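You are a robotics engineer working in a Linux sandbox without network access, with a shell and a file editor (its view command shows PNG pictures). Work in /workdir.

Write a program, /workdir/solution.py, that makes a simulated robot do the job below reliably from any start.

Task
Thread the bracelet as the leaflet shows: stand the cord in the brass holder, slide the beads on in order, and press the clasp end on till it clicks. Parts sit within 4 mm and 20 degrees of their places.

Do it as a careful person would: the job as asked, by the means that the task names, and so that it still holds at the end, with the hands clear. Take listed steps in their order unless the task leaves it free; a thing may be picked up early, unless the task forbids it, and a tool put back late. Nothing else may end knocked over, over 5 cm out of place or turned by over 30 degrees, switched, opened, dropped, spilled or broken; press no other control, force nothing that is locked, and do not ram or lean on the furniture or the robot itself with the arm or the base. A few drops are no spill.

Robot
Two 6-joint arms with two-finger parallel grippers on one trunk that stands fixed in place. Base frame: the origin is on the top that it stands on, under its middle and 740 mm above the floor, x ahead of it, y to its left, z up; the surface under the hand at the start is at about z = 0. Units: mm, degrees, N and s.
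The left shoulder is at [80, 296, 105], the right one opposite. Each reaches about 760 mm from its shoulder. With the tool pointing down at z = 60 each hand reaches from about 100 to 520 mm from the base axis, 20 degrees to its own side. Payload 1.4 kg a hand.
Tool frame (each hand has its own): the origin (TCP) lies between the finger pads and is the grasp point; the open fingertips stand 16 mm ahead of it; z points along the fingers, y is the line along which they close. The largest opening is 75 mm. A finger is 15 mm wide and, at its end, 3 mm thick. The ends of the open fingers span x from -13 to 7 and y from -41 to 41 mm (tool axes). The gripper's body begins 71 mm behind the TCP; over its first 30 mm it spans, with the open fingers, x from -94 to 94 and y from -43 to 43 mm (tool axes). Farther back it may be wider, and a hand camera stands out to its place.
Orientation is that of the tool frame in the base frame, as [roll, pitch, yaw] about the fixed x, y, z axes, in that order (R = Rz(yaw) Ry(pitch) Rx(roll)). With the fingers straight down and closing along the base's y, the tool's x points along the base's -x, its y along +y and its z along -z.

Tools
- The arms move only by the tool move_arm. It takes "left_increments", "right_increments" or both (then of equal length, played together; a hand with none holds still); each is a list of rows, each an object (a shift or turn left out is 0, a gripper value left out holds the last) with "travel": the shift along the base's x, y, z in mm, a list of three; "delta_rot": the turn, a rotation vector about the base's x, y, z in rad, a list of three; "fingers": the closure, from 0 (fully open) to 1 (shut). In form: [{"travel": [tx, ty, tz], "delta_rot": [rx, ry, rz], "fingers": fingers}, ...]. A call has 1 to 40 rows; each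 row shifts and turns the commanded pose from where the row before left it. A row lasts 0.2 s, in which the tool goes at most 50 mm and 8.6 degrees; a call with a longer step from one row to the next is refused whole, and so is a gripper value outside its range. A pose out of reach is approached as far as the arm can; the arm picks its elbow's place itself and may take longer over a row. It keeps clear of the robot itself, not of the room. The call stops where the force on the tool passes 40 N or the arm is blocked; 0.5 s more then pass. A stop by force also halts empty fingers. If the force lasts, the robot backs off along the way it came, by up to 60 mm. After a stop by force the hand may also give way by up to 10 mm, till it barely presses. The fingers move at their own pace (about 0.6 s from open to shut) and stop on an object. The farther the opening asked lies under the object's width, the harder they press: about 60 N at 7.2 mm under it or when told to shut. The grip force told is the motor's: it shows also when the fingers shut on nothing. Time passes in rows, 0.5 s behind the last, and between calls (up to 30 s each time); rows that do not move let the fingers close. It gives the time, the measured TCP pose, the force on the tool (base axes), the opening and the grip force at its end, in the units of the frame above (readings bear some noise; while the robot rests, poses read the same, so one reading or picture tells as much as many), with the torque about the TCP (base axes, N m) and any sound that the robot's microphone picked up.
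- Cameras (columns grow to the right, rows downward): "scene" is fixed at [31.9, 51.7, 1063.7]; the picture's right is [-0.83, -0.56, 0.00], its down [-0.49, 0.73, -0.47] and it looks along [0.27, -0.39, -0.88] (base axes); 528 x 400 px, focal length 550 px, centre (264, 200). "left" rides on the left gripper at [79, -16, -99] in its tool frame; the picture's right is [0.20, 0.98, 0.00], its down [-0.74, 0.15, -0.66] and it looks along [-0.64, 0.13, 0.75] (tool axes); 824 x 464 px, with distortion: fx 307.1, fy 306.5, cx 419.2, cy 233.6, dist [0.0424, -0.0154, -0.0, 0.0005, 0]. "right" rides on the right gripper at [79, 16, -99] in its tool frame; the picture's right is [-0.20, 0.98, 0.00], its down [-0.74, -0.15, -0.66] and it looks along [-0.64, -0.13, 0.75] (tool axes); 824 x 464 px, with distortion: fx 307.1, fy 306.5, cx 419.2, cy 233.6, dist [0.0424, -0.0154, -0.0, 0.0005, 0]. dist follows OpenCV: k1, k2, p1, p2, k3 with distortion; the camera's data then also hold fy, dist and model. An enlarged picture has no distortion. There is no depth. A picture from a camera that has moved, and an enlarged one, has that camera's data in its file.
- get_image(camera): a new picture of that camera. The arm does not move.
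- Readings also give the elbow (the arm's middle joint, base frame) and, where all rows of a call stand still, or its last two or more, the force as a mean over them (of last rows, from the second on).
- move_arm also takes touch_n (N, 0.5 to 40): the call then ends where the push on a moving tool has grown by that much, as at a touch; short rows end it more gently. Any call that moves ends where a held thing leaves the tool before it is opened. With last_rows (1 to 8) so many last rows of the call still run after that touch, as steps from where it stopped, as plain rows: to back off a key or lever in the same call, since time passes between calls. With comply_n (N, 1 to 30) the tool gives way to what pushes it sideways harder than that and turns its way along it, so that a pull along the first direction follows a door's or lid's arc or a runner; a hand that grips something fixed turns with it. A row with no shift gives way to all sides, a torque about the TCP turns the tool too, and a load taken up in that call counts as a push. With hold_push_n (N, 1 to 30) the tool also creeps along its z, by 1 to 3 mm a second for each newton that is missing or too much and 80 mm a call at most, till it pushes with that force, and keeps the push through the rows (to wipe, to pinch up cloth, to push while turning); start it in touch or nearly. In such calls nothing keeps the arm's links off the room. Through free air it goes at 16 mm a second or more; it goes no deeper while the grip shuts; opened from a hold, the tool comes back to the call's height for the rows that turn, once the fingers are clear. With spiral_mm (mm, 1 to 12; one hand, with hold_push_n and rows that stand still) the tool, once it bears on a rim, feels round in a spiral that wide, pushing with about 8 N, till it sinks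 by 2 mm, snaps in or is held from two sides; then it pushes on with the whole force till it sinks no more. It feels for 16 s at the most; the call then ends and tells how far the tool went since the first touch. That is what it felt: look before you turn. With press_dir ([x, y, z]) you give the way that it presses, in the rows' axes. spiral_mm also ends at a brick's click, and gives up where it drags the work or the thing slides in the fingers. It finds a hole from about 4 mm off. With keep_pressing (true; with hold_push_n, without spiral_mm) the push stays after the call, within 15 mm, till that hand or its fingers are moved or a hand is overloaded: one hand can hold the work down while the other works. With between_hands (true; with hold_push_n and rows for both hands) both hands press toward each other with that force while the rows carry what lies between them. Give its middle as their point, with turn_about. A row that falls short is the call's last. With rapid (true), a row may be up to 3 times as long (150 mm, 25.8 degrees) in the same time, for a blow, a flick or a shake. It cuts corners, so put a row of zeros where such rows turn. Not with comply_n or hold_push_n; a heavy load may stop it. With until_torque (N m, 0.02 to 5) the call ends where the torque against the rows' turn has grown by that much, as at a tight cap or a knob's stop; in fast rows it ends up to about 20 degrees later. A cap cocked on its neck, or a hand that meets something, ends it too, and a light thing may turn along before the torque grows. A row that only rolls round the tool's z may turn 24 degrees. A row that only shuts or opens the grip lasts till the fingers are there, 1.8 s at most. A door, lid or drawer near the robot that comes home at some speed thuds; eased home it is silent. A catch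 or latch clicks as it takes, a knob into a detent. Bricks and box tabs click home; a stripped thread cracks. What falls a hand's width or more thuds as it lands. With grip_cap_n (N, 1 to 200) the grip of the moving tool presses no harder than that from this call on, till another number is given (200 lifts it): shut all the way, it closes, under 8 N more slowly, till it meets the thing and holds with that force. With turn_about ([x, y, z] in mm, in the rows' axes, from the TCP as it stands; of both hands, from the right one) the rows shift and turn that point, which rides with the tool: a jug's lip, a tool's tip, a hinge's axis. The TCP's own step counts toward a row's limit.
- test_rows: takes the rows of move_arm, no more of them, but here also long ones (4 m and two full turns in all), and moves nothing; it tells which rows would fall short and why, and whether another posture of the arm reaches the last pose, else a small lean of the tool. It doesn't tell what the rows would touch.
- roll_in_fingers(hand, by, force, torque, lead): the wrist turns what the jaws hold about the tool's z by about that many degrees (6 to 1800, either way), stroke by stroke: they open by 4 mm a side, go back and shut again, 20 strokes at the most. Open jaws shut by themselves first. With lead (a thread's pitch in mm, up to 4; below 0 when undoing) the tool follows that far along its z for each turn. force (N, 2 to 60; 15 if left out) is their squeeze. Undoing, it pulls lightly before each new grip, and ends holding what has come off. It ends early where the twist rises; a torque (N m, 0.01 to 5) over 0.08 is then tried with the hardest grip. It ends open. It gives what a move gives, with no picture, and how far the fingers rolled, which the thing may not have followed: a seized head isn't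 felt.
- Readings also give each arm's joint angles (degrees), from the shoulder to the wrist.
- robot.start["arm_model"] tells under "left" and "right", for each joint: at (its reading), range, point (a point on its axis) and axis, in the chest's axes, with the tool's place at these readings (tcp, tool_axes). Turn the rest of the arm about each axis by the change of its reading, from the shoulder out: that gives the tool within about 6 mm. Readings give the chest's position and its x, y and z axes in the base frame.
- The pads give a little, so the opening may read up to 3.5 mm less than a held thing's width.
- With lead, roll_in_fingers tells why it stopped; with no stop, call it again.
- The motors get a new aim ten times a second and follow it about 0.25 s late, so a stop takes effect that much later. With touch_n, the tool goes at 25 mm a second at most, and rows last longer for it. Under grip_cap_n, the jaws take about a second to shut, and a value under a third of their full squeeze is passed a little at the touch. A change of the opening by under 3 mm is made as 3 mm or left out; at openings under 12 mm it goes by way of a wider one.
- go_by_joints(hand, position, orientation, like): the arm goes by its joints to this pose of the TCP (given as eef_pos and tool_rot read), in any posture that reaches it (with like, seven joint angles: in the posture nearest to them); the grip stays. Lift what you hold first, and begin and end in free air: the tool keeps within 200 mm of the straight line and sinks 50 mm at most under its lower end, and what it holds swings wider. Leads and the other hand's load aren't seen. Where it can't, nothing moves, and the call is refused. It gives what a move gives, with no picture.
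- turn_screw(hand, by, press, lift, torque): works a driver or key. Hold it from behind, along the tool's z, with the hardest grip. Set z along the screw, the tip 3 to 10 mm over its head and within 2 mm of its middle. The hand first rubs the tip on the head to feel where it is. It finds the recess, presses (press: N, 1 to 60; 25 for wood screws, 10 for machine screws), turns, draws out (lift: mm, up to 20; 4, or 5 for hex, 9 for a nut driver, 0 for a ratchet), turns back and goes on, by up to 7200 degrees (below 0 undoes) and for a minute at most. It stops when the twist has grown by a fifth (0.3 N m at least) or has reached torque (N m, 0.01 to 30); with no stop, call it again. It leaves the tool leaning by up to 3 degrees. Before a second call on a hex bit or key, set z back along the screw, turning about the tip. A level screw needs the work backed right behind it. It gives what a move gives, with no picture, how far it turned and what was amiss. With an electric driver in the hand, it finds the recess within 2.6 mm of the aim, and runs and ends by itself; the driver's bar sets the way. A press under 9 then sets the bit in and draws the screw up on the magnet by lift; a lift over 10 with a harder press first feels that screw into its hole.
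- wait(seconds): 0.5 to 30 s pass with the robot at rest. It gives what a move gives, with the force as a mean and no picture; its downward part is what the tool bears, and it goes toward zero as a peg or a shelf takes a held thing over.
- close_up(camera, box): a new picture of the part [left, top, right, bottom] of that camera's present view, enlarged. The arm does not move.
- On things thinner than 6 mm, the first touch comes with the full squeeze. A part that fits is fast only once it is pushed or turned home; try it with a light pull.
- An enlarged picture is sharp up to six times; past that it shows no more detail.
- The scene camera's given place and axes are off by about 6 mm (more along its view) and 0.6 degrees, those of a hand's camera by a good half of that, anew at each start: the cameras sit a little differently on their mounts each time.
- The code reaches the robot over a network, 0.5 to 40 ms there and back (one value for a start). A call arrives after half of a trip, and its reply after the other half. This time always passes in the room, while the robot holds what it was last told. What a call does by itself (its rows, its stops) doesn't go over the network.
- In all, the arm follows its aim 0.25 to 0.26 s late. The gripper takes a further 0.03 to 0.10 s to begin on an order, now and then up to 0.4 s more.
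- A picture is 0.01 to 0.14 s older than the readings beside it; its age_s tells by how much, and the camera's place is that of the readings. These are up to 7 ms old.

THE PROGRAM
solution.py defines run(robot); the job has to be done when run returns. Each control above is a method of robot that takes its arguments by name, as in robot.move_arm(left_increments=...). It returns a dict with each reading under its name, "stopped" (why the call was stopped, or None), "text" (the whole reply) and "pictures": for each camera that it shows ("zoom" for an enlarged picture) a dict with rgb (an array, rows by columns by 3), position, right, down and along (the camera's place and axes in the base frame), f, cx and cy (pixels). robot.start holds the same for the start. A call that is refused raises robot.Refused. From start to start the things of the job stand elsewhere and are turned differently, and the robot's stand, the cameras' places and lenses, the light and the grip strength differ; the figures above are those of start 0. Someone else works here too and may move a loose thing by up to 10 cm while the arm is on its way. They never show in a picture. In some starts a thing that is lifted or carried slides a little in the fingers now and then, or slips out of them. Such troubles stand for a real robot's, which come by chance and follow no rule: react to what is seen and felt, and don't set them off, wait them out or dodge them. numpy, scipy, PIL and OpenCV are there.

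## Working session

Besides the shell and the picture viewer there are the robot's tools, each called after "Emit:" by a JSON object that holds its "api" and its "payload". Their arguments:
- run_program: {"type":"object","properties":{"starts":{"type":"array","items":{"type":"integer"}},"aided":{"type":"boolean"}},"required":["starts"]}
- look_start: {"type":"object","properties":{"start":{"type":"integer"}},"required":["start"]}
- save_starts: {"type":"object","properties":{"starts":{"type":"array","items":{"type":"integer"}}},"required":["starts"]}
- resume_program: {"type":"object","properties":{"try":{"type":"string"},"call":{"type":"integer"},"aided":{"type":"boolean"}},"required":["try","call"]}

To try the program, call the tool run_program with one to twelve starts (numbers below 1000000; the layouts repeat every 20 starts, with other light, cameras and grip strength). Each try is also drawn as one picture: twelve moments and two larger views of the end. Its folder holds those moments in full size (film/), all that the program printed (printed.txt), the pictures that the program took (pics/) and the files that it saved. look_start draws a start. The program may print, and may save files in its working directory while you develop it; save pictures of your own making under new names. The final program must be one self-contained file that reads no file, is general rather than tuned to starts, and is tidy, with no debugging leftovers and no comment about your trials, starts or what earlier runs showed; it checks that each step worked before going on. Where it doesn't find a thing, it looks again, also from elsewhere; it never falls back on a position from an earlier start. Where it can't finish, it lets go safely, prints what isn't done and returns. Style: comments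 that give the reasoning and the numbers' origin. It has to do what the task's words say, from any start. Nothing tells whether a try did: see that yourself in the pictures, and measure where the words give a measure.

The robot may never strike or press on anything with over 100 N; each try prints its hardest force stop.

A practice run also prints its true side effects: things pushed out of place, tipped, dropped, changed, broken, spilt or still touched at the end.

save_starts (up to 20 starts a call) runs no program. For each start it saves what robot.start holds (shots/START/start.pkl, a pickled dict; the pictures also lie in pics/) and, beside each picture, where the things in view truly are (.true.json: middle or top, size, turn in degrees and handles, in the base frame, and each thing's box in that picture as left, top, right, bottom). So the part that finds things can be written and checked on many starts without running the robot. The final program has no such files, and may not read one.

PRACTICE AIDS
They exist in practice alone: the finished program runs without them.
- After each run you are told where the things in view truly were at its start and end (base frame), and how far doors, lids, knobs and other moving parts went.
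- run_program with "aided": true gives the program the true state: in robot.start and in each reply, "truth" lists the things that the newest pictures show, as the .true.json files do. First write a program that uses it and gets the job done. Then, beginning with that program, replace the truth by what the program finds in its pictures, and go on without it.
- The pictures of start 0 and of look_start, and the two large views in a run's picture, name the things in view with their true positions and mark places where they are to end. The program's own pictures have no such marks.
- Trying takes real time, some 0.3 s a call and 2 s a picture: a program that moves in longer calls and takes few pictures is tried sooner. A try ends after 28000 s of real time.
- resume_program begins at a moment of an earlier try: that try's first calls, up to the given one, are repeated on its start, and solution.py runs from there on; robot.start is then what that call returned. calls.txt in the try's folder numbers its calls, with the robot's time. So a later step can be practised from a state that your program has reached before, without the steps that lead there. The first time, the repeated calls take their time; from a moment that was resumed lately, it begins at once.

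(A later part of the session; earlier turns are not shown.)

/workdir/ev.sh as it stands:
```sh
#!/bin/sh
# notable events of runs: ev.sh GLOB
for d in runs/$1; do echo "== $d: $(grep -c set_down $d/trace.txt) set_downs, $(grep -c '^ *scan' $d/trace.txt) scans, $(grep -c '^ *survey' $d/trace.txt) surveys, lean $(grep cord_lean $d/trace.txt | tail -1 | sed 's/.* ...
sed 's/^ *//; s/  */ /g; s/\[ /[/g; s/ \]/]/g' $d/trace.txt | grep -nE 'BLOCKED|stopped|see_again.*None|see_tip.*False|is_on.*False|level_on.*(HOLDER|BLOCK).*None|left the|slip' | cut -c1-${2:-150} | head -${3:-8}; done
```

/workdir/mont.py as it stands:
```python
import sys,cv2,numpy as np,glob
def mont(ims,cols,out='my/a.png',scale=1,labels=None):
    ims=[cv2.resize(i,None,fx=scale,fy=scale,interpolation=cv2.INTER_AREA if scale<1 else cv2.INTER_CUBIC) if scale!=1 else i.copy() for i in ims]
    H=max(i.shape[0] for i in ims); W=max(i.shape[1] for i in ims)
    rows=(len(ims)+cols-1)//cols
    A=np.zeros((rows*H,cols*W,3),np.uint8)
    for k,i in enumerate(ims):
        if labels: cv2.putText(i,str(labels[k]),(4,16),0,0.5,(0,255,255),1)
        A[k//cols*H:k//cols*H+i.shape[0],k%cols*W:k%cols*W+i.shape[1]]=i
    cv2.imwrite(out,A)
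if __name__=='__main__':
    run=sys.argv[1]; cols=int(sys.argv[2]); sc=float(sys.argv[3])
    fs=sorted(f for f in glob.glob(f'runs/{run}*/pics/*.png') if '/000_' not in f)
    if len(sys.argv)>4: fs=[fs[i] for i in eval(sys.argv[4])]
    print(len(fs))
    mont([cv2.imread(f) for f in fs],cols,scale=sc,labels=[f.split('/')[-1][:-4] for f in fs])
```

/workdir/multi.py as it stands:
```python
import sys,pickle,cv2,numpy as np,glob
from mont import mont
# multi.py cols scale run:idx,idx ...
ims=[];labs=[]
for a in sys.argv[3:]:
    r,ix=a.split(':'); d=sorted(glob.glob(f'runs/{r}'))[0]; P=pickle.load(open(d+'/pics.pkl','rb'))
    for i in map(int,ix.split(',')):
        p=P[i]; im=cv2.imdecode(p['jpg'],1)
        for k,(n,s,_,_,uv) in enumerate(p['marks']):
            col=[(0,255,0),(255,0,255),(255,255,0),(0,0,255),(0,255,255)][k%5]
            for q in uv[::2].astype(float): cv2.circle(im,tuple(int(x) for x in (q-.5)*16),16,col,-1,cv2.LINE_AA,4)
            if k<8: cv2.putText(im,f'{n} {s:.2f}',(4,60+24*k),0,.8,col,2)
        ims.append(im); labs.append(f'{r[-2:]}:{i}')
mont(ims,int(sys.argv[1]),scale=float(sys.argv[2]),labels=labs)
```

Emit:
{"api": "run_program", "payload": {"starts": [26,29,34,55,40,41,44,59], "aided": true}}

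```text
start 26: the program ran to its end; ended at 1042 s after 693 calls; force stops 0; side effects: thread red is still touched; picture: runs/027_start26/film.png
truly, at the start (base frame, mm): silver ribbed spacer middle [157.0, 38.0, 9.0], turned -68.0 degrees; teal ceramic bead middle [260.0, -295.0, 11.0], turned -107.0 degrees; gold barrel bead middle [112.0, 28.0, 10.0], turned -97.0 degrees; red ceramic bead middle [306.0, -299.0, 11.0], turned -78.0 degrees; crystal barrel middle [132.0, -58.0, 14.0], turned -64.0 degrees; red ceramic bead middle [269.0, -207.0, 11.0], turned -99.0 degrees; gold barrel bead middle [176.0, -48.0, 10.0], turned -76.0 degrees; teal ceramic bead middle [310.0, -256.0, 11.0], turned -115.0 degrees; silver ribbed spacer middle [122.0, -15.0, 9.0], turned -60.0 degrees; brown bracelet cord middle [301.0, 87.0, 104.0], turned -80.0 degrees; silver clasp end middle [315.0, -212.0, 12.0], turned -96.0 degrees; oak spacer tube middle [325.0, 275.0, 60.0], turned -90.0 degrees; spring comb middle [267.0, 275.0, 60.0], turned -90.0 degrees; black ratchet disc middle [332.0, 202.0, 5.0], turned -90.0 degrees; ceramic bead tray middle [288.0, -253.0, 7.0], turned -96.0 degrees; oak parts rack middle [267.0, 275.0, 18.0], turned -90.0 degrees
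truly, at the end (base frame, mm): teal ceramic bead middle [276.0, -99.0, 48.0], turned -90.0 degrees; gold barrel bead middle [277.0, -99.0, 60.0], turned -90.0 degrees; red ceramic bead middle [277.0, -100.0, 72.0], turned -94.0 degrees; crystal barrel middle [278.0, -100.0, 89.0], turned -88.0 degrees; red ceramic bead middle [270.0, -208.0, 64.0], turned -99.0 degrees; gold barrel bead middle [176.0, -48.0, 10.0], turned -76.0 degrees; teal ceramic bead middle [311.0, -256.0, 11.0], turned -115.0 degrees; silver ribbed spacer middle [122.0, -15.0, 9.0], turned -60.0 degrees; brown bracelet cord middle [277.0, -100.0, 112.0], turned -91.0 degrees; silver clasp end middle [315.0, -212.0, 12.0], turned -96.0 degrees; blue ceramic bead middle [265.0, -251.0, 11.0], turned -103.0 degrees; ceramic bead tray middle [288.0, -253.0, 7.0], turned -96.0 degrees; oak spacer tube middle [325.0, 275.0, 60.0], turned -90.0 degrees; spring comb middle [267.0, 275.0, 60.0], turned -90.0 degrees; black ratchet disc middle [332.0, 202.0, 5.0], turned -90.0 degrees; oak parts rack middle [267.0, 275.0, 18.0], turned -90.0 degrees
Stopped, as there is no room to set the red bead down. Not done: put on the red; put on the gold; put on the teal; put on the spacer; put on the clasp; press the clasp end home
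The hand is not drawn back, as there is no room to set the red bead down.
calls 693 pics 112 t 1042 cpu 366 tries -+++--++ []

start 29: the program ran to its end; ended at 840 s after 894 calls; force stops 0; side effects: none; picture: runs/027_start29/film.png
truly, at the start (base frame, mm): silver ribbed spacer middle [217.0, 91.0, 9.0], turned -74.0 degrees; teal ceramic bead middle [192.0, -325.0, 11.0], turned -128.0 degrees; gold barrel bead middle [172.0, 85.0, 10.0], turned -103.0 degrees; red ceramic bead middle [233.0, -346.0, 11.0], turned -99.0 degrees; crystal barrel middle [183.0, -2.0, 14.0], turned -70.0 degrees; red ceramic bead middle [233.0, -247.0, 11.0], turned -120.0 degrees; gold barrel bead middle [228.0, 4.0, 10.0], turned -82.0 degrees; teal ceramic bead middle [253.0, -307.0, 11.0], turned -136.0 degrees; silver ribbed spacer middle [177.0, 42.0, 9.0], turned -66.0 degrees; brown bracelet cord middle [375.0, -128.0, 104.0], turned -66.0 degrees; silver clasp end middle [274.0, -268.0, 12.0], turned -117.0 degrees; oak spacer tube middle [325.0, 275.0, 60.0], turned -90.0 degrees; black ratchet disc middle [332.0, 202.0, 5.0], turned -90.0 degrees; oak parts rack middle [267.0, 275.0, 18.0], turned -90.0 degrees; red roller knob middle [267.0, 202.0, 10.0], turned -90.0 degrees; warp roller middle [209.0, 275.0, 72.0], turned -90.0 degrees
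truly, at the end (base frame, mm): silver ribbed spacer middle [277.0, -100.0, 140.0], turned -89.0 degrees; teal ceramic bead middle [278.0, -100.0, 48.0], turned -82.0 degrees; gold barrel bead middle [278.0, -100.0, 60.0], turned -82.0 degrees; red ceramic bead middle [277.0, -99.0, 72.0], turned -90.0 degrees; crystal barrel middle [276.0, -100.0, 89.0], turned -85.0 degrees; red ceramic bead middle [276.0, -101.0, 105.0], turned -89.0 degrees; gold barrel bead middle [276.0, -101.0, 117.0], turned -90.0 degrees; teal ceramic bead middle [277.0, -101.0, 129.0], turned -114.0 degrees; silver ribbed spacer middle [278.0, -101.0, 38.0], turned -87.0 degrees; brown bracelet cord middle [277.0, -100.0, 112.0], turned -90.0 degrees; silver clasp end middle [277.0, -100.0, 207.0], turned -94.0 degrees; oak spacer tube middle [325.0, 275.0, 60.0], turned -90.0 degrees; black ratchet disc middle [332.0, 202.0, 5.0], turned -90.0 degrees; oak parts rack middle [267.0, 275.0, 18.0], turned -90.0 degrees; red roller knob middle [267.0, 202.0, 10.0], turned -90.0 degrees; warp roller middle [209.0, 275.0, 72.0], turned -90.0 degrees
The bracelet is threaded and its clasp end has clicked.
calls 894 pics 106 t 840 cpu 49 tries --++--++++++++ []

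start 34: the program ran to its end; ended at 915 s after 905 calls; force stops 0; side effects: none; picture: runs/027_start34/film.png
truly, at the start (base frame, mm): teal ceramic bead middle [323.0, -455.0, 11.0], turned -62.0 degrees; red ceramic bead middle [359.0, -426.0, 11.0], turned -33.0 degrees; crystal barrel middle [223.0, -112.0, 14.0], turned -54.0 degrees; red ceramic bead middle [268.0, -387.0, 11.0], turned -54.0 degrees; teal ceramic bead middle [331.0, -392.0, 11.0], turned -70.0 degrees; brown bracelet cord middle [394.0, -19.0, 104.0], turned -108.0 degrees; spring comb middle [367.0, 175.0, 60.0], turned -90.0 degrees; oak spacer tube middle [425.0, 175.0, 60.0], turned -90.0 degrees; plain loom side middle [432.0, 380.0, 6.0], turned -90.0 degrees; bolted loom side middle [317.0, 380.0, 61.0], turned -90.0 degrees; warp roller middle [309.0, 175.0, 72.0], turned -90.0 degrees; oak parts rack middle [367.0, 175.0, 18.0], turned -90.0 degrees; ceramic bead tray middle [314.0, -406.0, 7.0], turned -51.0 degrees; blue ceramic bead middle [296.0, -421.0, 11.0], turned -58.0 degrees; red roller knob middle [367.0, 102.0, 10.0], turned -90.0 degrees; black ratchet disc middle [432.0, 102.0, 5.0], turned -90.0 degrees
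truly, at the end (base frame, mm): silver ribbed spacer middle [377.0, -200.0, 140.0], turned -83.0 degrees; teal ceramic bead middle [378.0, -200.0, 48.0], turned 91.0 degrees; gold barrel bead middle [378.0, -200.0, 117.0], turned -89.0 degrees; red ceramic bead middle [377.0, -201.0, 105.0], turned 72.0 degrees; crystal barrel middle [377.0, -199.0, 89.0], turned -94.0 degrees; red ceramic bead middle [378.0, -200.0, 72.0], turned -90.0 degrees; gold barrel bead middle [377.0, -200.0, 60.0], turned -90.0 degrees; teal ceramic bead middle [376.0, -200.0, 129.0], turned -88.0 degrees; silver ribbed spacer middle [377.0, -200.0, 38.0], turned -89.0 degrees; brown bracelet cord middle [377.0, -200.0, 112.0], turned -89.0 degrees; silver clasp end middle [377.0, -200.0, 207.0], turned -89.0 degrees; oak spacer tube middle [425.0, 175.0, 60.0], turned -90.0 degrees; spring comb middle [367.0, 175.0, 60.0], turned -90.0 degrees; plain loom side middle [432.0, 380.0, 6.0], turned -90.0 degrees; bolted loom side middle [317.0, 380.0, 61.0], turned -90.0 degrees; warp roller middle [309.0, 175.0, 72.0], turned -90.0 degrees
The bracelet is threaded and its clasp end has clicked.
calls 905 pics 122 t 915 cpu 48 tries --+-++--+++++++ ['242:stopped in row 2 (right hand): the arm was blocked; the commanded pose']

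start 55: the program ran to its end; ended at 762 s after 739 calls; force stops 0; side effects: none; picture: runs/027_start55/film.png
truly, at the start (base frame, mm): teal ceramic bead middle [403.0, -473.0, 11.0], turned -80.0 degrees; gold barrel bead middle [153.0, -80.0, 10.0], turned -73.0 degrees; red ceramic bead middle [446.0, -456.0, 11.0], turned -51.0 degrees; crystal barrel middle [206.0, -150.0, 14.0], turned -40.0 degrees; red ceramic bead middle [372.0, -391.0, 11.0], turned -72.0 degrees; gold barrel bead middle [243.0, -122.0, 10.0], turned -52.0 degrees; teal ceramic bead middle [430.0, -415.0, 11.0], turned -88.0 degrees; brown bracelet cord middle [430.0, -92.0, 104.0], turned -80.0 degrees; silver clasp end middle [415.0, -374.0, 12.0], turned -69.0 degrees; oak spacer tube middle [425.0, 175.0, 60.0], turned -90.0 degrees; spring comb middle [367.0, 175.0, 60.0], turned -90.0 degrees; plain loom side middle [432.0, 380.0, 6.0], turned -90.0 degrees; bolted loom side middle [317.0, 380.0, 61.0], turned -90.0 degrees; warp roller middle [309.0, 175.0, 72.0], turned -90.0 degrees; oak parts rack middle [367.0, 175.0, 18.0], turned -90.0 degrees; ceramic bead tray middle [409.0, -424.0, 7.0], turned -69.0 degrees
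truly, at the end (base frame, mm): silver ribbed spacer middle [378.0, -200.0, 140.0], turned -94.0 degrees; teal ceramic bead middle [377.0, -201.0, 129.0], turned -79.0 degrees; gold barrel bead middle [377.0, -199.0, 117.0], turned -88.0 degrees; red ceramic bead middle [377.0, -200.0, 105.0], turned 94.0 degrees; crystal barrel middle [377.0, -200.0, 89.0], turned -79.0 degrees; red ceramic bead middle [377.0, -200.0, 72.0], turned -108.0 degrees; gold barrel bead middle [377.0, -199.0, 60.0], turned -92.0 degrees; teal ceramic bead middle [377.0, -200.0, 48.0], turned -89.0 degrees; silver ribbed spacer middle [378.0, -199.0, 38.0], turned -106.0 degrees; brown bracelet cord middle [377.0, -200.0, 112.0], turned -90.0 degrees; silver clasp end middle [377.0, -200.0, 207.0], turned -90.0 degrees; oak spacer tube middle [425.0, 175.0, 60.0], turned -90.0 degrees; spring comb middle [367.0, 175.0, 60.0], turned -90.0 degrees; plain loom side middle [432.0, 380.0, 6.0], turned -90.0 degrees; bolted loom side middle [317.0, 380.0, 61.0], turned -90.0 degrees; warp roller middle [309.0, 175.0, 72.0], turned -90.0 degrees
The bracelet is threaded and its clasp end has clicked.
calls 739 pics 100 t 762 cpu 41 tries ++++++++++ []

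start 40: the program ran to its end; ended at 670 s after 712 calls; force stops 0; side effects: none; picture: runs/027_start40/film.png
truly, at the start (base frame, mm): silver ribbed spacer middle [305.0, -212.0, 9.0], turned -95.0 degrees; teal ceramic bead middle [164.0, -486.0, 11.0], turned -133.0 degrees; gold barrel bead middle [260.0, -200.0, 10.0], turned -124.0 degrees; red ceramic bead middle [203.0, -510.0, 11.0], turned -104.0 degrees; crystal barrel middle [239.0, -285.0, 14.0], turned -91.0 degrees; red ceramic bead middle [211.0, -411.0, 11.0], turned -125.0 degrees; gold barrel bead middle [283.0, -297.0, 10.0], turned -103.0 degrees; teal ceramic bead middle [226.0, -473.0, 11.0], turned -141.0 degrees; silver ribbed spacer middle [249.0, -243.0, 9.0], turned -87.0 degrees; brown bracelet cord middle [440.0, -250.0, 104.0], turned -92.0 degrees; silver clasp end middle [250.0, -435.0, 12.0], turned -122.0 degrees; plain loom side middle [432.0, 180.0, 6.0], turned -90.0 degrees; bolted loom side middle [317.0, 180.0, 61.0], turned -90.0 degrees; blue ceramic bead middle [187.0, -448.0, 11.0], turned -129.0 degrees; ceramic bead tray middle [207.0, -460.0, 7.0], turned -122.0 degrees; spring comb middle [367.0, 385.0, 60.0], turned -90.0 degrees
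truly, at the end (base frame, mm): silver ribbed spacer middle [376.0, -400.0, 140.0], turned -90.0 degrees; teal ceramic bead middle [378.0, -399.0, 129.0], turned -108.0 degrees; gold barrel bead middle [377.0, -399.0, 60.0], turned -84.0 degrees; red ceramic bead middle [377.0, -401.0, 105.0], turned -92.0 degrees; crystal barrel middle [378.0, -400.0, 89.0], turned -75.0 degrees; red ceramic bead middle [377.0, -400.0, 72.0], turned -76.0 degrees; gold barrel bead middle [377.0, -400.0, 117.0], turned -81.0 degrees; teal ceramic bead middle [377.0, -400.0, 48.0], turned -89.0 degrees; silver ribbed spacer middle [378.0, -399.0, 38.0], turned -90.0 degrees; brown bracelet cord middle [377.0, -400.0, 112.0], turned -88.0 degrees; silver clasp end middle [377.0, -400.0, 207.0], turned -90.0 degrees; plain loom side middle [432.0, 180.0, 6.0], turned -90.0 degrees; bolted loom side middle [317.0, 180.0, 61.0], turned -90.0 degrees; blue ceramic bead middle [189.0, -447.0, 11.0], turned -129.0 degrees; spring comb middle [367.0, 385.0, 60.0], turned -90.0 degrees; oak spacer tube middle [425.0, 385.0, 60.0], turned -90.0 degrees
The bracelet is threaded and its clasp end has clicked.
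calls 712 pics 97 t 670 cpu 40 tries ++++-++--++++ []

start 41: the program ran to its end; ended at 816 s after 1026 calls; force stops 0; side effects: none; picture: runs/027_start41/film.png
truly, at the start (base frame, mm): silver ribbed spacer middle [263.0, 5.0, 9.0], turned -95.0 degrees; gold barrel bead middle [218.0, 16.0, 10.0], turned -124.0 degrees; crystal barrel middle [197.0, -69.0, 14.0], turned -91.0 degrees; red ceramic bead middle [168.0, -251.0, 11.0], turned -58.0 degrees; gold barrel bead middle [241.0, -80.0, 10.0], turned -103.0 degrees; silver ribbed spacer middle [207.0, -27.0, 9.0], turned -87.0 degrees; brown bracelet cord middle [453.0, -25.0, 104.0], turned -99.0 degrees; silver clasp end middle [206.0, -225.0, 12.0], turned -55.0 degrees; oak spacer tube middle [425.0, 175.0, 60.0], turned -90.0 degrees; spring comb middle [367.0, 175.0, 60.0], turned -90.0 degrees; plain loom side middle [432.0, 380.0, 6.0], turned -90.0 degrees; bolted loom side middle [317.0, 380.0, 61.0], turned -90.0 degrees; warp roller middle [309.0, 175.0, 72.0], turned -90.0 degrees; oak parts rack middle [367.0, 175.0, 18.0], turned -90.0 degrees; ceramic bead tray middle [212.0, -274.0, 7.0], turned -55.0 degrees; red roller knob middle [367.0, 102.0, 10.0], turned -90.0 degrees
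truly, at the end (base frame, mm): silver ribbed spacer middle [377.0, -200.0, 140.0], turned -93.0 degrees; teal ceramic bead middle [377.0, -200.0, 48.0], turned -77.0 degrees; gold barrel bead middle [376.0, -200.0, 117.0], turned 93.0 degrees; red ceramic bead middle [377.0, -200.0, 72.0], turned -92.0 degrees; crystal barrel middle [377.0, -200.0, 89.0], turned -90.0 degrees; red ceramic bead middle [376.0, -200.0, 105.0], turned -90.0 degrees; gold barrel bead middle [377.0, -200.0, 60.0], turned -92.0 degrees; teal ceramic bead middle [378.0, -200.0, 129.0], turned -82.0 degrees; silver ribbed spacer middle [378.0, -200.0, 38.0], turned -91.0 degrees; brown bracelet cord middle [377.0, -200.0, 112.0], turned -90.0 degrees; silver clasp end middle [377.0, -200.0, 207.0], turned -90.0 degrees; oak spacer tube middle [425.0, 175.0, 60.0], turned -90.0 degrees; spring comb middle [367.0, 175.0, 60.0], turned -90.0 degrees; plain loom side middle [432.0, 380.0, 6.0], turned -90.0 degrees; bolted loom side middle [317.0, 380.0, 61.0], turned -90.0 degrees; warp roller middle [309.0, 175.0, 72.0], turned -90.0 degrees
The bracelet is threaded and its clasp end has clicked.
calls 1026 pics 108 t 816 cpu 45 tries ++++++++--++ []

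start 44: the program ran to its end; ended at 660 s after 645 calls; force stops 0; side effects: none; picture: runs/027_start44/film.png
truly, at the start (base frame, mm): silver ribbed spacer middle [340.0, 104.0, 9.0], turned -89.0 degrees; teal ceramic bead middle [196.0, -262.0, 11.0], turned -132.0 degrees; gold barrel bead middle [295.0, 111.0, 10.0], turned -118.0 degrees; red ceramic bead middle [235.0, -285.0, 11.0], turned -103.0 degrees; crystal barrel middle [282.0, 24.0, 14.0], turned -85.0 degrees; red ceramic bead middle [241.0, -186.0, 11.0], turned -124.0 degrees; gold barrel bead middle [328.0, 17.0, 10.0], turned -97.0 degrees; teal ceramic bead middle [258.0, -247.0, 11.0], turned -140.0 degrees; silver ribbed spacer middle [289.0, 67.0, 9.0], turned -81.0 degrees; brown bracelet cord middle [462.0, 2.0, 104.0], turned -100.0 degrees; silver clasp end middle [281.0, -210.0, 12.0], turned -121.0 degrees; oak spacer tube middle [425.0, 275.0, 60.0], turned -90.0 degrees; spring comb middle [367.0, 275.0, 60.0], turned -90.0 degrees; warp roller middle [309.0, 275.0, 72.0], turned -90.0 degrees; oak parts rack middle [367.0, 275.0, 18.0], turned -90.0 degrees; red roller knob middle [367.0, 202.0, 10.0], turned -90.0 degrees
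truly, at the end (base frame, mm): silver ribbed spacer middle [376.0, -100.0, 140.0], turned -89.0 degrees; teal ceramic bead middle [377.0, -100.0, 129.0], turned -92.0 degrees; gold barrel bead middle [377.0, -101.0, 117.0], turned -93.0 degrees; red ceramic bead middle [377.0, -100.0, 72.0], turned -90.0 degrees; crystal barrel middle [377.0, -101.0, 89.0], turned -88.0 degrees; red ceramic bead middle [377.0, -101.0, 105.0], turned -91.0 degrees; gold barrel bead middle [377.0, -100.0, 60.0], turned -90.0 degrees; teal ceramic bead middle [377.0, -99.0, 48.0], turned -98.0 degrees; silver ribbed spacer middle [377.0, -99.0, 38.0], turned -102.0 degrees; brown bracelet cord middle [377.0, -100.0, 112.0], turned -91.0 degrees; silver clasp end middle [377.0, -100.0, 207.0], turned -90.0 degrees; oak spacer tube middle [425.0, 275.0, 60.0], turned -90.0 degrees; spring comb middle [367.0, 275.0, 60.0], turned -90.0 degrees; warp roller middle [309.0, 275.0, 72.0], turned -90.0 degrees; oak parts rack middle [367.0, 275.0, 18.0], turned -90.0 degrees; red roller knob middle [367.0, 202.0, 10.0], turned -90.0 degrees
The bracelet is threaded and its clasp end has clicked.
calls 645 pics 91 t 660 cpu 38 tries -++++++++++ []

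start 59: the program ran to its end; ended at 699 s after 685 calls; force stops 0; side effects: none; picture: runs/027_start59/film.png
truly, at the start (base frame, mm): silver ribbed spacer middle [193.0, 32.0, 9.0], turned -67.0 degrees; teal ceramic bead middle [250.0, -408.0, 11.0], turned -66.0 degrees; gold barrel bead middle [148.0, 21.0, 10.0], turned -96.0 degrees; red ceramic bead middle [288.0, -382.0, 11.0], turned -37.0 degrees; crystal barrel middle [169.0, -64.0, 14.0], turned -63.0 degrees; red ceramic bead middle [199.0, -336.0, 11.0], turned -58.0 degrees; gold barrel bead middle [213.0, -53.0, 10.0], turned -75.0 degrees; teal ceramic bead middle [262.0, -346.0, 11.0], turned -74.0 degrees; silver ribbed spacer middle [158.0, -21.0, 9.0], turned -59.0 degrees; brown bracelet cord middle [351.0, -11.0, 104.0], turned -64.0 degrees; silver clasp end middle [237.0, -310.0, 12.0], turned -55.0 degrees; oak spacer tube middle [375.0, 225.0, 60.0], turned -90.0 degrees; spring comb middle [317.0, 225.0, 60.0], turned -90.0 degrees; oak parts rack middle [317.0, 225.0, 18.0], turned -90.0 degrees; warp roller middle [259.0, 225.0, 72.0], turned -90.0 degrees; plain loom side middle [382.0, 430.0, 6.0], turned -90.0 degrees
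truly, at the end (base frame, mm): silver ribbed spacer middle [326.0, -151.0, 38.0], turned -94.0 degrees; teal ceramic bead middle [328.0, -149.0, 48.0], turned -96.0 degrees; gold barrel bead middle [327.0, -150.0, 117.0], turned -92.0 degrees; red ceramic bead middle [327.0, -151.0, 72.0], turned -74.0 degrees; crystal barrel middle [328.0, -150.0, 89.0], turned -89.0 degrees; red ceramic bead middle [327.0, -150.0, 105.0], turned -89.0 degrees; gold barrel bead middle [327.0, -150.0, 60.0], turned -74.0 degrees; teal ceramic bead middle [327.0, -149.0, 129.0], turned -87.0 degrees; silver ribbed spacer middle [327.0, -150.0, 140.0], turned -84.0 degrees; brown bracelet cord middle [327.0, -150.0, 112.0], turned -91.0 degrees; silver clasp end middle [327.0, -150.0, 207.0], turned -89.0 degrees; oak spacer tube middle [375.0, 225.0, 60.0], turned -90.0 degrees; spring comb middle [317.0, 225.0, 60.0], turned -90.0 degrees; oak parts rack middle [317.0, 225.0, 18.0], turned -90.0 degrees; warp roller middle [259.0, 225.0, 72.0], turned -90.0 degrees; plain loom side middle [382.0, 430.0, 6.0], turned -90.0 degrees
The bracelet is threaded and its clasp end has clicked.
calls 685 pics 97 t 699 cpu 39 tries --+++++--+++++ []
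```

```bash
cd /workdir; ./ev.sh '027*' 170 10; sed 's/^ *//; s/  */ /g; s/\[ /[/g; s/ \]/]/g' runs/027_start26/trace.txt | tac | sed '/^thread/q' | tac | cut -c1-170 | awk 'NR<50' 
```

```text
== runs/027_start26: 4 set_downs, 28 scans, 2 surveys, lean 23
722:see_again(crystal,<[116.3 -49. -7.4] y119 t0.0>,5) = None
772:see_again(crystal,<[116.2 -51.4 -5.3] y-162 t90.0>,25) = None
== runs/027_start29: 1 set_downs, 3 scans, 1 surveys, lean 15
474:creep [2.8 0.5 -22.5] -> [0.9 -1.5 -19.9] in 6 BLOCKED
== runs/027_start34: 2 set_downs, 2 scans, 1 surveys, lean 25
248:.242 t244.0 n2 [3. -3. 0.] -> [313.5, -442.5, 20.7] F [0.5, -0.9, 0.9] w 28.9 stopped in row 2 (right hand): the arm was blocked; the commanded pose is now the measur
249:creep [-3.8 -1.1 -21.7] -> [9. -11.1 2.1] in 24 BLOCKED
== runs/027_start40: 0 set_downs, 2 scans, 1 surveys, lean 15
== runs/027_start41: 3 set_downs, 2 scans, 1 surveys, lean 25
== runs/027_start44: 0 set_downs, 2 scans, 1 surveys, lean 31
== runs/027_start55: 2 set_downs, 2 scans, 1 surveys, lean 15
== runs/027_start59: 0 set_downs, 2 scans, 1 surveys, lean 15
thread(red)
pick(red)
find(red)
= <[250.3 -201.4 -2.3] y85 t0.0>
.673 t1019.1 n32 [55.9 -103.3 -157.7] -> [250.9, -200.8, 66.2] F [2.0, 0.8, 1.7] w 49.6 
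travel(<[250.2 -202.3 60.] y-95 t15.0>,(<[247.5 -203.6 9.] y-95 t15.0>)) = True
.674 t1021.3 n1 [0. 0. 0.] -> [251.3, -201.6, 66.4] F [0.09, -0.01, 0.19] w 25.7 
~frame [-3.2 1.2 0.] -2.9
level_on(v108,TRAY,<[268.7 -241.5 0.] y-92 t0.0>,45) = <[292.6 -241.3 0.] y-92 t0.0>
see_again(red,<[274.1 -201.2 -2.3] y85 t0.0>,25) = <[271.1 -197.9 11.5] y85 t0.0>
.677 t1024.8 n4 [18.2 2. -26.] -> [269.3, -198.5, 39.6] F [0.2, 0.2, 0.4] w 25.7 
go(<[271. -198.8 37.8] y-95 t15.0>) = None
see_again(red,<[271.1 -197.9 11.5] y85 t0.0>,8) = <[271.5 -199.7 11.2] y85 t0.0>
creep [0.5 -3. -13.3] -> [-0.4 -0.1 -0.6] in 7 
see_again(red,<[271.5 -199.7 11.2] y85 t0.0>,5) = <[270.7 -199.2 11.] y85 t0.0>
creep [-2.3 -0.4 -0.9] -> [-0.5 -0.1 2.2] in 5 
.692 t1040.8 n2 [0. 0. 0.] -> [272.9, -198.4, 24.3] F [0.6, -0.46, 0.04] w 13.3 
.693 t1042.3 n5 [0. 0. 55.] -> [271.8, -199.2, 77.9] F [0.0, -0.7, -0.4] w 13.3 
= <[3.6 0. 9.8] y-0 t14.9>
set_down(red,<[3.6 0. 9.8] y-0 t14.9>)
set_down(red,<[3.6 0. 9.8] y-0 t14.9>)
```

```bash
cd /workdir && sed 's/  */ /g; s/\[ /[/g; s/ \]/]/g' runs/027_start26/trace.txt | grep -nE '^ ?(thread|pick|find|scan|survey|set_down|level_on|~frame|see_again|found|= |fingertip|#.*(crystal|tray)|creep.*BLOCK)' | cut -c1-140 | awk -F: '$1<30 || ($1>690 && $1<860)'
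```

```text
5:# crystal barrel [132.0, -58.0, 14.0] -64.0 0
12:# ceramic bead tray [288.0, -253.0, 7.0] -96.0 0
13:survey()
22: fingertip_error((v1,v3,v5),(<[241.2 -298.7 170.7] y-180 t5.0>,<[207.5 -196.7 171.] y-145 t5.1>,<[124.1 -129.7 171.1] y-110 t5.1>)) = [3.
23:scan([291.8 -231.3 0.])
27: ~frame [-2.3 1.6 0.] -0.6
28: level_on(v6,TRAY,<[291.8 -231.3 0.] y-92 t0.0>,45) = <[286.1 -246.7 0.] y-93 t0.0>
29:scan([129.3 11.4 0.])
692: scan([50.7 177.8 0.])
696: scan([60.1 38.1 0.])
700: ~frame [-1.9 0.7 -0.3] -25.9
701: level_on(v80,TRAY,<[117.4 19.6 0.] y-77 t0.0>,45) = <[123.6 -9.5 0.] y-75 t0.0>
702: found 80 gold 1.57 <[115.1 -41.9 -1.1] y118 t0.0>
703: scan([69.4 -101.6 0.])
707: level_on(v81,TRAY,<[123.6 -9.5 0.] y-75 t0.0>,45) = None
708: found 81 crystal 1.36 <[104.3 -56.6 10.8] y115 t0.0>
709: found 81 spacer 1.38 <[94.8 -9. -1.8] y107 t0.0>
710: found 81 gold 1.50 <[147.6 -39.2 -3.5] y97 t0.0>
711: found 81 gold 1.44 <[144.3 -46. 6.2] y108 t0.0>
712: = <[104.3 -56.6 10.8] y115 t0.0>
716: level_on(v82,TRAY,<[123.6 -9.5 0.] y-75 t0.0>,45) = None
717: see_again(crystal,<[104.3 -56.6 10.8] y115 t0.0>,25) = <[108.6 -51.5 -2.9] y116 t0.0>
720: see_again(crystal,<[108.6 -51.5 -2.9] y116 t0.0>,8) = <[116.3 -49. -7.4] y119 t0.0>
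722: see_again(crystal,<[116.3 -49. -7.4] y119 t0.0>,5) = None
724: find(crystal)
725: scan([116.3 -49. -0.])
729: ~frame [-4.6 3.6 -0.2] -15.7
730: level_on(v86,TRAY,<[123.6 -9.5 0.] y-75 t0.0>,45) = <[118.2 -14.7 -0.] y-74 t0.0>
731: found 86 spacer 1.49 <[94. -8.5 -5.] y115 t0.0>
732: found 86 copper 1.49 <[136.7 0.5 -3.7] y109 t0.0>
733: found 86 gold 1.57 <[149.1 -39.7 -6.2] y105 t0.0>
734: found 86 copper 1.49 <[136.5 0.1 -3.] y108 t0.0>
735: scan([265.4 -247.2 -0.])
739: ~frame [-2.7 2.7 -0.2] -16.5
740: level_on(v87,TRAY,<[265.4 -247.2 -0.] y-91 t0.0>,45) = <[269.3 -242.3 0.] y-92 t0.0>
741: found 87 blue 1.66 <[258.8 -245.8 -2.9] y80 t0.0>
742: found 87 red 1.71 <[260.4 -202.5 -2.6] y84 t0.0>
743: found 87 teal 1.70 <[304.2 -247.8 -4.2] y69 t0.0>
744: found 87 clasp 1.36 <[302.8 -205.4 2.] y64 t0.0>
745: scan([118.2 -14.7 -0.])
749: ~frame [-5. 4.6 -0.2] -16.2
750: level_on(v88,TRAY,<[118.2 -14.7 -0.] y-74 t0.0>,45) = <[116.8 -11.6 -0.] y-74 t0.0>
751: found 88 spacer 1.42 <[92.7 -9.8 -2.8] y116 t0.0>
752: found 88 crystal 1.50 <[104.7 -54.2 12.3] y120 t0.0>
753: found 88 copper 1.42 <[133.2 -5.6 8.6] y108 t0.0>
754: found 88 gold 1.59 <[149. -38.6 -9.1] y107 t0.0>
755: found 88 copper 1.40 <[133.3 -5.3 8.1] y108 t0.0>
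756: = <[104.7 -54.2 12.3] y120 t0.0>
760: level_on(v89,TRAY,<[116.8 -11.6 -0.] y-74 t0.0>,45) = None
761: see_again(crystal,<[104.7 -54.2 12.3] y120 t0.0>,25) = <[103.7 -55.4 6.6] y114 t0.0>
764: see_again(crystal,<[103.7 -55.4 6.6] y114 t0.0>,8) = <[110.4 -51.4 1.1] y116 t0.0>
766: see_again(crystal,<[110.4 -51.4 1.1] y116 t0.0>,5) = <[116.2 -51.4 -5.3] y-162 t90.0>
771: level_on(v93,TRAY,<[116.8 -11.6 -0.] y-74 t0.0>,45) = None
772: see_again(crystal,<[116.2 -51.4 -5.3] y-162 t90.0>,25) = None
774: find(crystal)
775: scan([116.2 -51.4 -0.])
779: ~frame [-4.8 4. -0.2] -14.9
780: level_on(v95,TRAY,<[116.8 -11.6 -0.] y-74 t0.0>,45) = <[117.8 -14.8 -0.] y-74 t0.0>
781: found 95 spacer 1.48 <[93.4 -9.3 -3.7] y116 t0.0>
782: found 95 copper 1.43 <[134.2 -6.1 5.6] y107 t0.0>
783: found 95 gold 1.56 <[148.9 -39.8 -6.8] y106 t0.0>
784: found 95 copper 1.43 <[134.3 -5.7 5.1] y106 t0.0>
785: scan([269.3 -242.3 0.])
789: ~frame [-2.4 6.6 -0.] -15.0
790: level_on(v96,TRAY,<[269.3 -242.3 0.] y-92 t0.0>,45) = <[268.7 -241.5 0.] y-92 t0.0>
791: found 96 blue 1.67 <[248.9 -244.8 -3.4] y80 t0.0>
792: found 96 red 1.72 <[250.3 -201.4 -2.3] y85 t0.0>
793: found 96 teal 1.69 <[293.4 -246.8 -6.5] y71 t0.0>
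794: found 96 teal 1.39 <[287.6 -246.5 4.6] y-47 t90.0>
795: found 96 clasp 1.48 <[296.6 -202.9 -6.4] y91 t0.0>
796: found 96 teal 1.56 <[293.4 -246.8 -6.4] y70 t0.0>
797: scan([117.8 -14.8 -0.])
801: level_on(v97,TRAY,<[117.8 -14.8 -0.] y-74 t0.0>,45) = None
802: found 97 spacer 1.39 <[87.6 -4.6 3.7] y119 t0.0>
803: found 97 copper 1.46 <[128.6 1.6 9.3] y107 t0.0>
804: found 97 copper 1.44 <[128.6 1.5 9.6] y107 t0.0>
805: found 97 gold 1.40 <[139.5 -38.9 9.1] y103 t0.0>
806: scan([226.2 -51.4 -0.])
810: level_on(v98,TRAY,<[117.8 -14.8 -0.] y-74 t0.0>,45) = None
811: found 98 gold 1.69 <[149.8 -37.6 2.8] y106 t0.0>
812: found 98 copper 1.67 <[137.6 4.6 4.8] y110 t0.0>
813: found 98 copper 1.68 <[137.6 4.6 4.8] y110 t0.0>
814: scan([171.2 43.9 -0.])
818: ~frame [-2.1 -0.3 -0.2] -7.0
819: level_on(v99,TRAY,<[117.8 -14.8 -0.] y-74 t0.0>,45) = <[130.9 4.1 -0.] y-74 t0.0>
820: found 99 spacer 1.86 <[110.2 -1.8 6.] y123 t0.0>
821: found 99 copper 1.75 <[154.4 10.9 7.3] y110 t0.0>
822: found 99 gold 1.87 <[166.7 -32. 7.3] y107 t0.0>
823: found 99 copper 1.75 <[154.4 10.8 7.3] y110 t0.0>
824: scan([61.2 43.9 -0.])
828: ~frame [-2.7 -2. -0.2] -6.3
829: level_on(v100,TRAY,<[130.9 4.1 -0.] y-74 t0.0>,45) = <[130.5 6.3 -0.] y-74 t0.0>
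830: found 100 spacer 1.68 <[110.2 1.9 4.8] y124 t0.0>
831: found 100 crystal 1.43 <[123.2 -41.2 11.4] y120 t0.0>
832: found 100 copper 1.76 <[154. 13.9 7.6] y110 t0.0>
833: = <[123.2 -41.2 11.4] y120 t0.0>
837: ~frame [-1.4 -1.6 -0.2] -6.2
838: level_on(v101,TRAY,<[130.5 6.3 -0.] y-74 t0.0>,45) = <[129.7 0.1 -0.] y-74 t0.0>
839: see_again(crystal,<[122. -47.3 11.4] y119 t0.0>,25) = <[119.4 -48.9 14.8] y119 t0.0>
842: see_again(crystal,<[119.4 -48.9 14.8] y119 t0.0>,8) = <[117.6 -48.4 13.8] y120 t0.0>
844: see_again(crystal,<[117.6 -48.4 13.8] y120 t0.0>,5) = <[118.2 -48.1 13.3] y120 t0.0>
848: = <[2. -0. 12.1] y-90 t28.2>
856: # crystal barrel [277.0, -100.0, 235.0] -89.0 1
```

View /workdir/runs/027_start26/film.png

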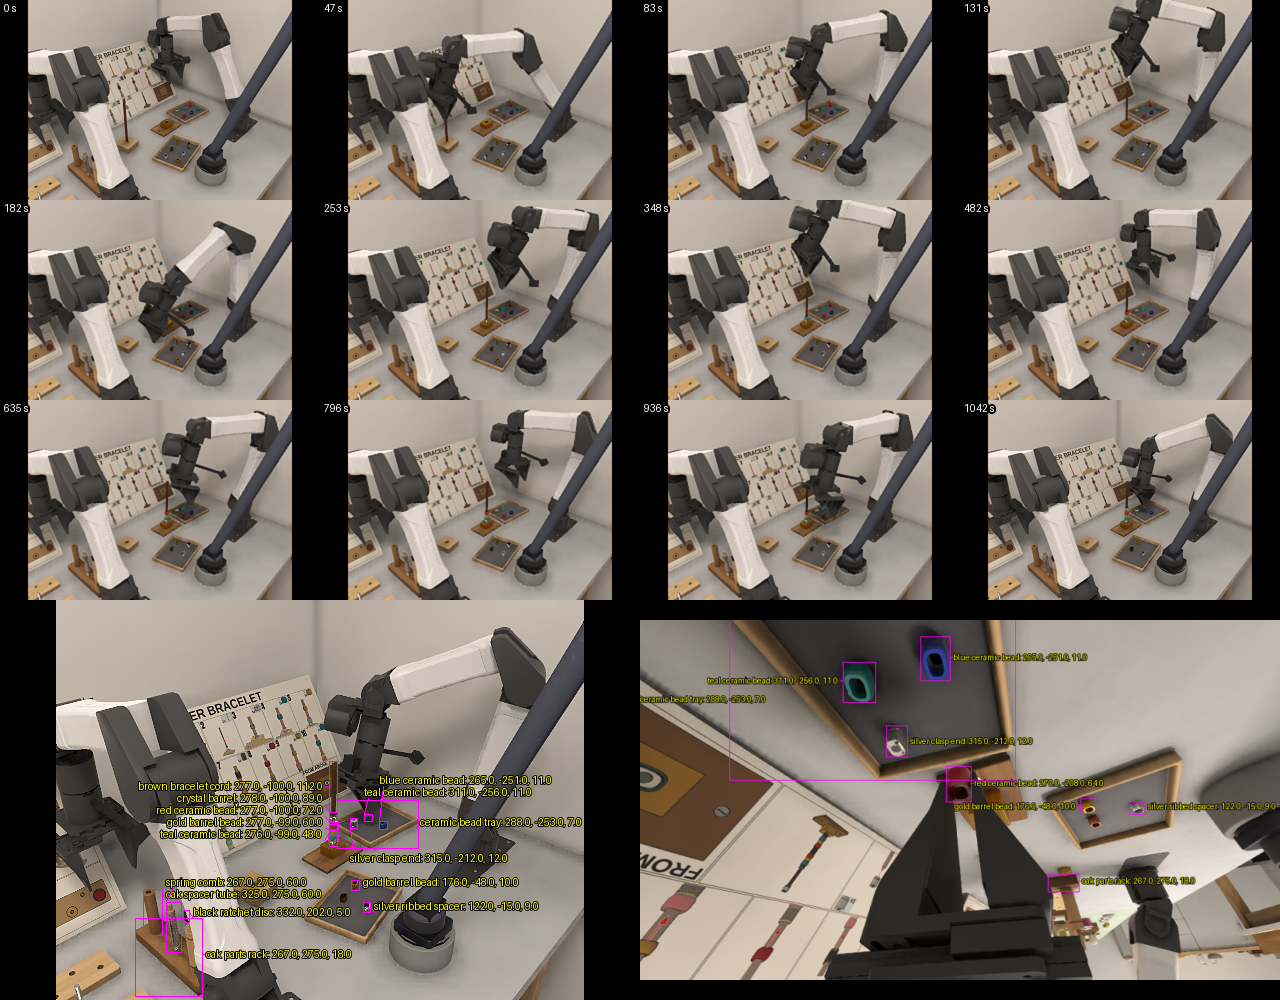

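```bash
cd /workdir && sed 's/  */ /g; s/\[ /[/g; s/ \]/]/g' runs/027_start26/trace.txt | grep -nE '^ ?(thread|find|scan|survey|set_down|level_on.*TRAY|~frame|found|fingertip)' | cut -c1-240 | awk -F: '$1<700' | grep -v '^[0-9]*: ~frame.*xx' | awk '/~frame/{f=$0; next} /level_on/{sub(/^[0-9]*: ~frame/,"",f); print $0, f; f=""; next} {print}' | cut -c1-170; grep fingertip runs/027_start*/trace.txt | sed 's/.*= //' | tr '\n' ' '; python multi.py 3 0.6 '027_start26:6,7,80,86,87,88'
```

```text
13:survey()
22: fingertip_error((v1,v3,v5),(<[241.2 -298.7 170.7] y-180 t5.0>,<[207.5 -196.7 171.] y-145 t5.1>,<[124.1 -129.7 171.1] y-110 t5.1>)) = [3.4 2.5 0.4]
23:scan([291.8 -231.3 0.])
28: level_on(v6,TRAY,<[291.8 -231.3 0.] y-92 t0.0>,45) = <[286.1 -246.7 0.] y-93 t0.0>  [-2.3 1.6 0.] -0.6
29:scan([129.3 11.4 0.])
35: level_on(v7,TRAY,<[129.3 11.4 0.] y-75 t0.0>,45) = <[121.2 13.3 -0.] y-74 t0.0>  [-1.8 2. 0.] 0.5
104:thread(spacer)
106: find(spacer)
121: level_on(v17,TRAY,<[121.2 13.3 -0.] y-74 t0.0>,45) = <[133.7 -0.6 0.] y-74 t0.0>  [-1.3 -2.2 -0.1] -5.0
175: set_down(spacer,<[3.5 -0.3 17.6] y-90 t23.6>)
179: level_on(v24,TRAY,<[133.7 -0.6 0.] y-74 t0.0>,45) = None 
196: find(spacer)
202: level_on(v25,TRAY,<[133.7 -0.6 0.] y-74 t0.0>,45) = None 
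263:thread(teal)
265: find(teal)
271: level_on(v32,TRAY,<[286.1 -246.7 0.] y-93 t0.0>,45) = <[297.5 -251.5 0.] y-89 t0.0>  [-2. -3.1 -0.1] -5.8
297: set_down(teal,<[2.4 0.2 12.6] y-90 t20.6>)
301: level_on(v37,TRAY,<[133.7 -0.6 0.] y-74 t0.0>,45) = None 
317: find(teal)
323: level_on(v38,TRAY,<[133.7 -0.6 0.] y-74 t0.0>,45) = None 
384:thread(gold)
386: find(gold)
392: level_on(v45,TRAY,<[133.7 -0.6 0.] y-74 t0.0>,45) = <[129.6 0.1 0.] y-74 t0.0>  [-0.9 -3.2 -0.1] -4.0
465:thread(red)
467: find(red)
473: level_on(v52,TRAY,<[297.5 -251.5 0.] y-89 t0.0>,45) = <[287. -254.8 0.] y-92 t0.0>  [-0.1 2. 0.] -5.3
592:thread(crystal)
594: find(crystal)
595: scan([287. -254.8 0.])
600: level_on(v63,TRAY,<[287. -254.8 0.] y-92 t0.0>,45) = <[284.2 -249.1 -0.] y-93 t0.0>  [-2.4 1.9 0.] 0.6
601: scan([129.6 0.1 0.])
606: level_on(v64,TRAY,<[129.6 0.1 0.] y-74 t0.0>,45) = <[121.1 12.5 -0.] y-74 t0.0>  [-2.1 2.1 0.] 0.8
607: survey()
615: scan([283.1 -249.8 0.])
620: level_on(v68,TRAY,<[283.1 -249.8 0.] y-92 t0.0>,45) = <[283.5 -249. 0.] y-93 t0.0>  [-2.6 2. 0.] 0.1
621: found 68 blue 1.70 <[260.6 -248.1 12.1] y80 t0.0>
622: found 68 red 1.83 <[262.6 -204.3 12.3] y85 t0.0>
623: found 68 blue 1.72 <[260.6 -248.1 12.1] y81 t0.0>
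624: found 68 red 1.83 <[262.5 -204.3 12.3] y85 t0.0>
625: found 68 teal 1.87 <[306.6 -250.1 11.] y69 t0.0>
626: found 68 clasp 1.72 <[308.9 -206.1 11.8] y89 t0.0>
627: scan([117.4 5.5 0.])
632: level_on(v69,TRAY,<[117.4 5.5 0.] y-74 t0.0>,45) = <[121.3 13.1 -0.] y-74 t0.0>  [-2.1 1.9 0.] 1.8
633: found 69 spacer 1.55 <[102.1 5.4 4.8] y122 t0.0>
634: found 69 spacer 1.57 <[101.1 1.2 11.8] y122 t0.0>
635: found 69 gold 1.78 <[158. -29.1 10.1] y107 t0.0>
636: found 69 copper 1.75 <[145.5 13.6 11.5] y111 t0.0>
637: scan([180.5 186.5 0.])
641: scan([189.8 46.8 0.])
646: level_on(v71,TRAY,<[121.3 13.1 -0.] y-74 t0.0>,45) = <[117.4 19.6 0.] y-77 t0.0>  [2.4 4. 0.1] -15.4
647: found 71 spacer 1.65 <[99.9 9.4 4.7] y118 t0.0>
648: found 71 gold 1.73 <[155.5 -23.5 3.7] y105 t0.0>
649: found 71 copper 1.67 <[143.5 18.4 8.1] y108 t0.0>
650: scan([199.1 -92.9 0.])
654: found 72 gold 1.70 <[153.2 -23.4 9.5] y104 t0.0>
655: scan([208.4 -232.6 0.])
660: level_on(v73,TRAY,<[283.5 -249. 0.] y-93 t0.0>,45) = <[265.4 -247.2 -0.] y-91 t0.0>  [-5.9 6.2 -0.2] -13.6
661: found 73 blue 1.64 <[247.4 -250.3 -4.2] y83 t0.0>
662: found 73 blue 1.64 <[247.4 -250.3 -4.2] y83 t0.0>
663: found 73 red 1.65 <[248.6 -207.1 -5.5] y86 t0.0>
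664: found 73 teal 1.59 <[290.9 -252.5 -6.3] y71 t0.0>
665: found 73 teal 1.41 <[281.7 -252.7 6.7] y59 t0.0>
666: found 73 clasp 1.39 <[290.1 -210. -2.9] y92 t0.0>
667: scan([217.7 -372.3 0.])
669: scan([310.2 195.1 -0.])
673: scan([319.5 55.4 -0.])
677: scan([328.8 -84.3 -0.])
681: scan([338.1 -223.9 -0.])
685: level_on(v77,TRAY,<[265.4 -247.2 -0.] y-91 t0.0>,45) = None 
686: found 77 teal 1.74 <[297.5 -261.1 1.5] y70 t0.0>
687: found 77 clasp 1.60 <[298.9 -217.7 2.4] y85 t0.0>
688: scan([347.4 -363.6 -0.])
692: scan([50.7 177.8 0.])
696: scan([60.1 38.1 0.])
[3.4 2.5 0.4] [ 3.2  1.3 -6. ] [ 3.3 -3.  -3.8] [-2.  -0.4  1.7] [ 3.4  1.8 -0.6] [-2.9  1.3  0.5] [1.7 3.6 1.2] [-0.2  0.9 -0.1] 
```

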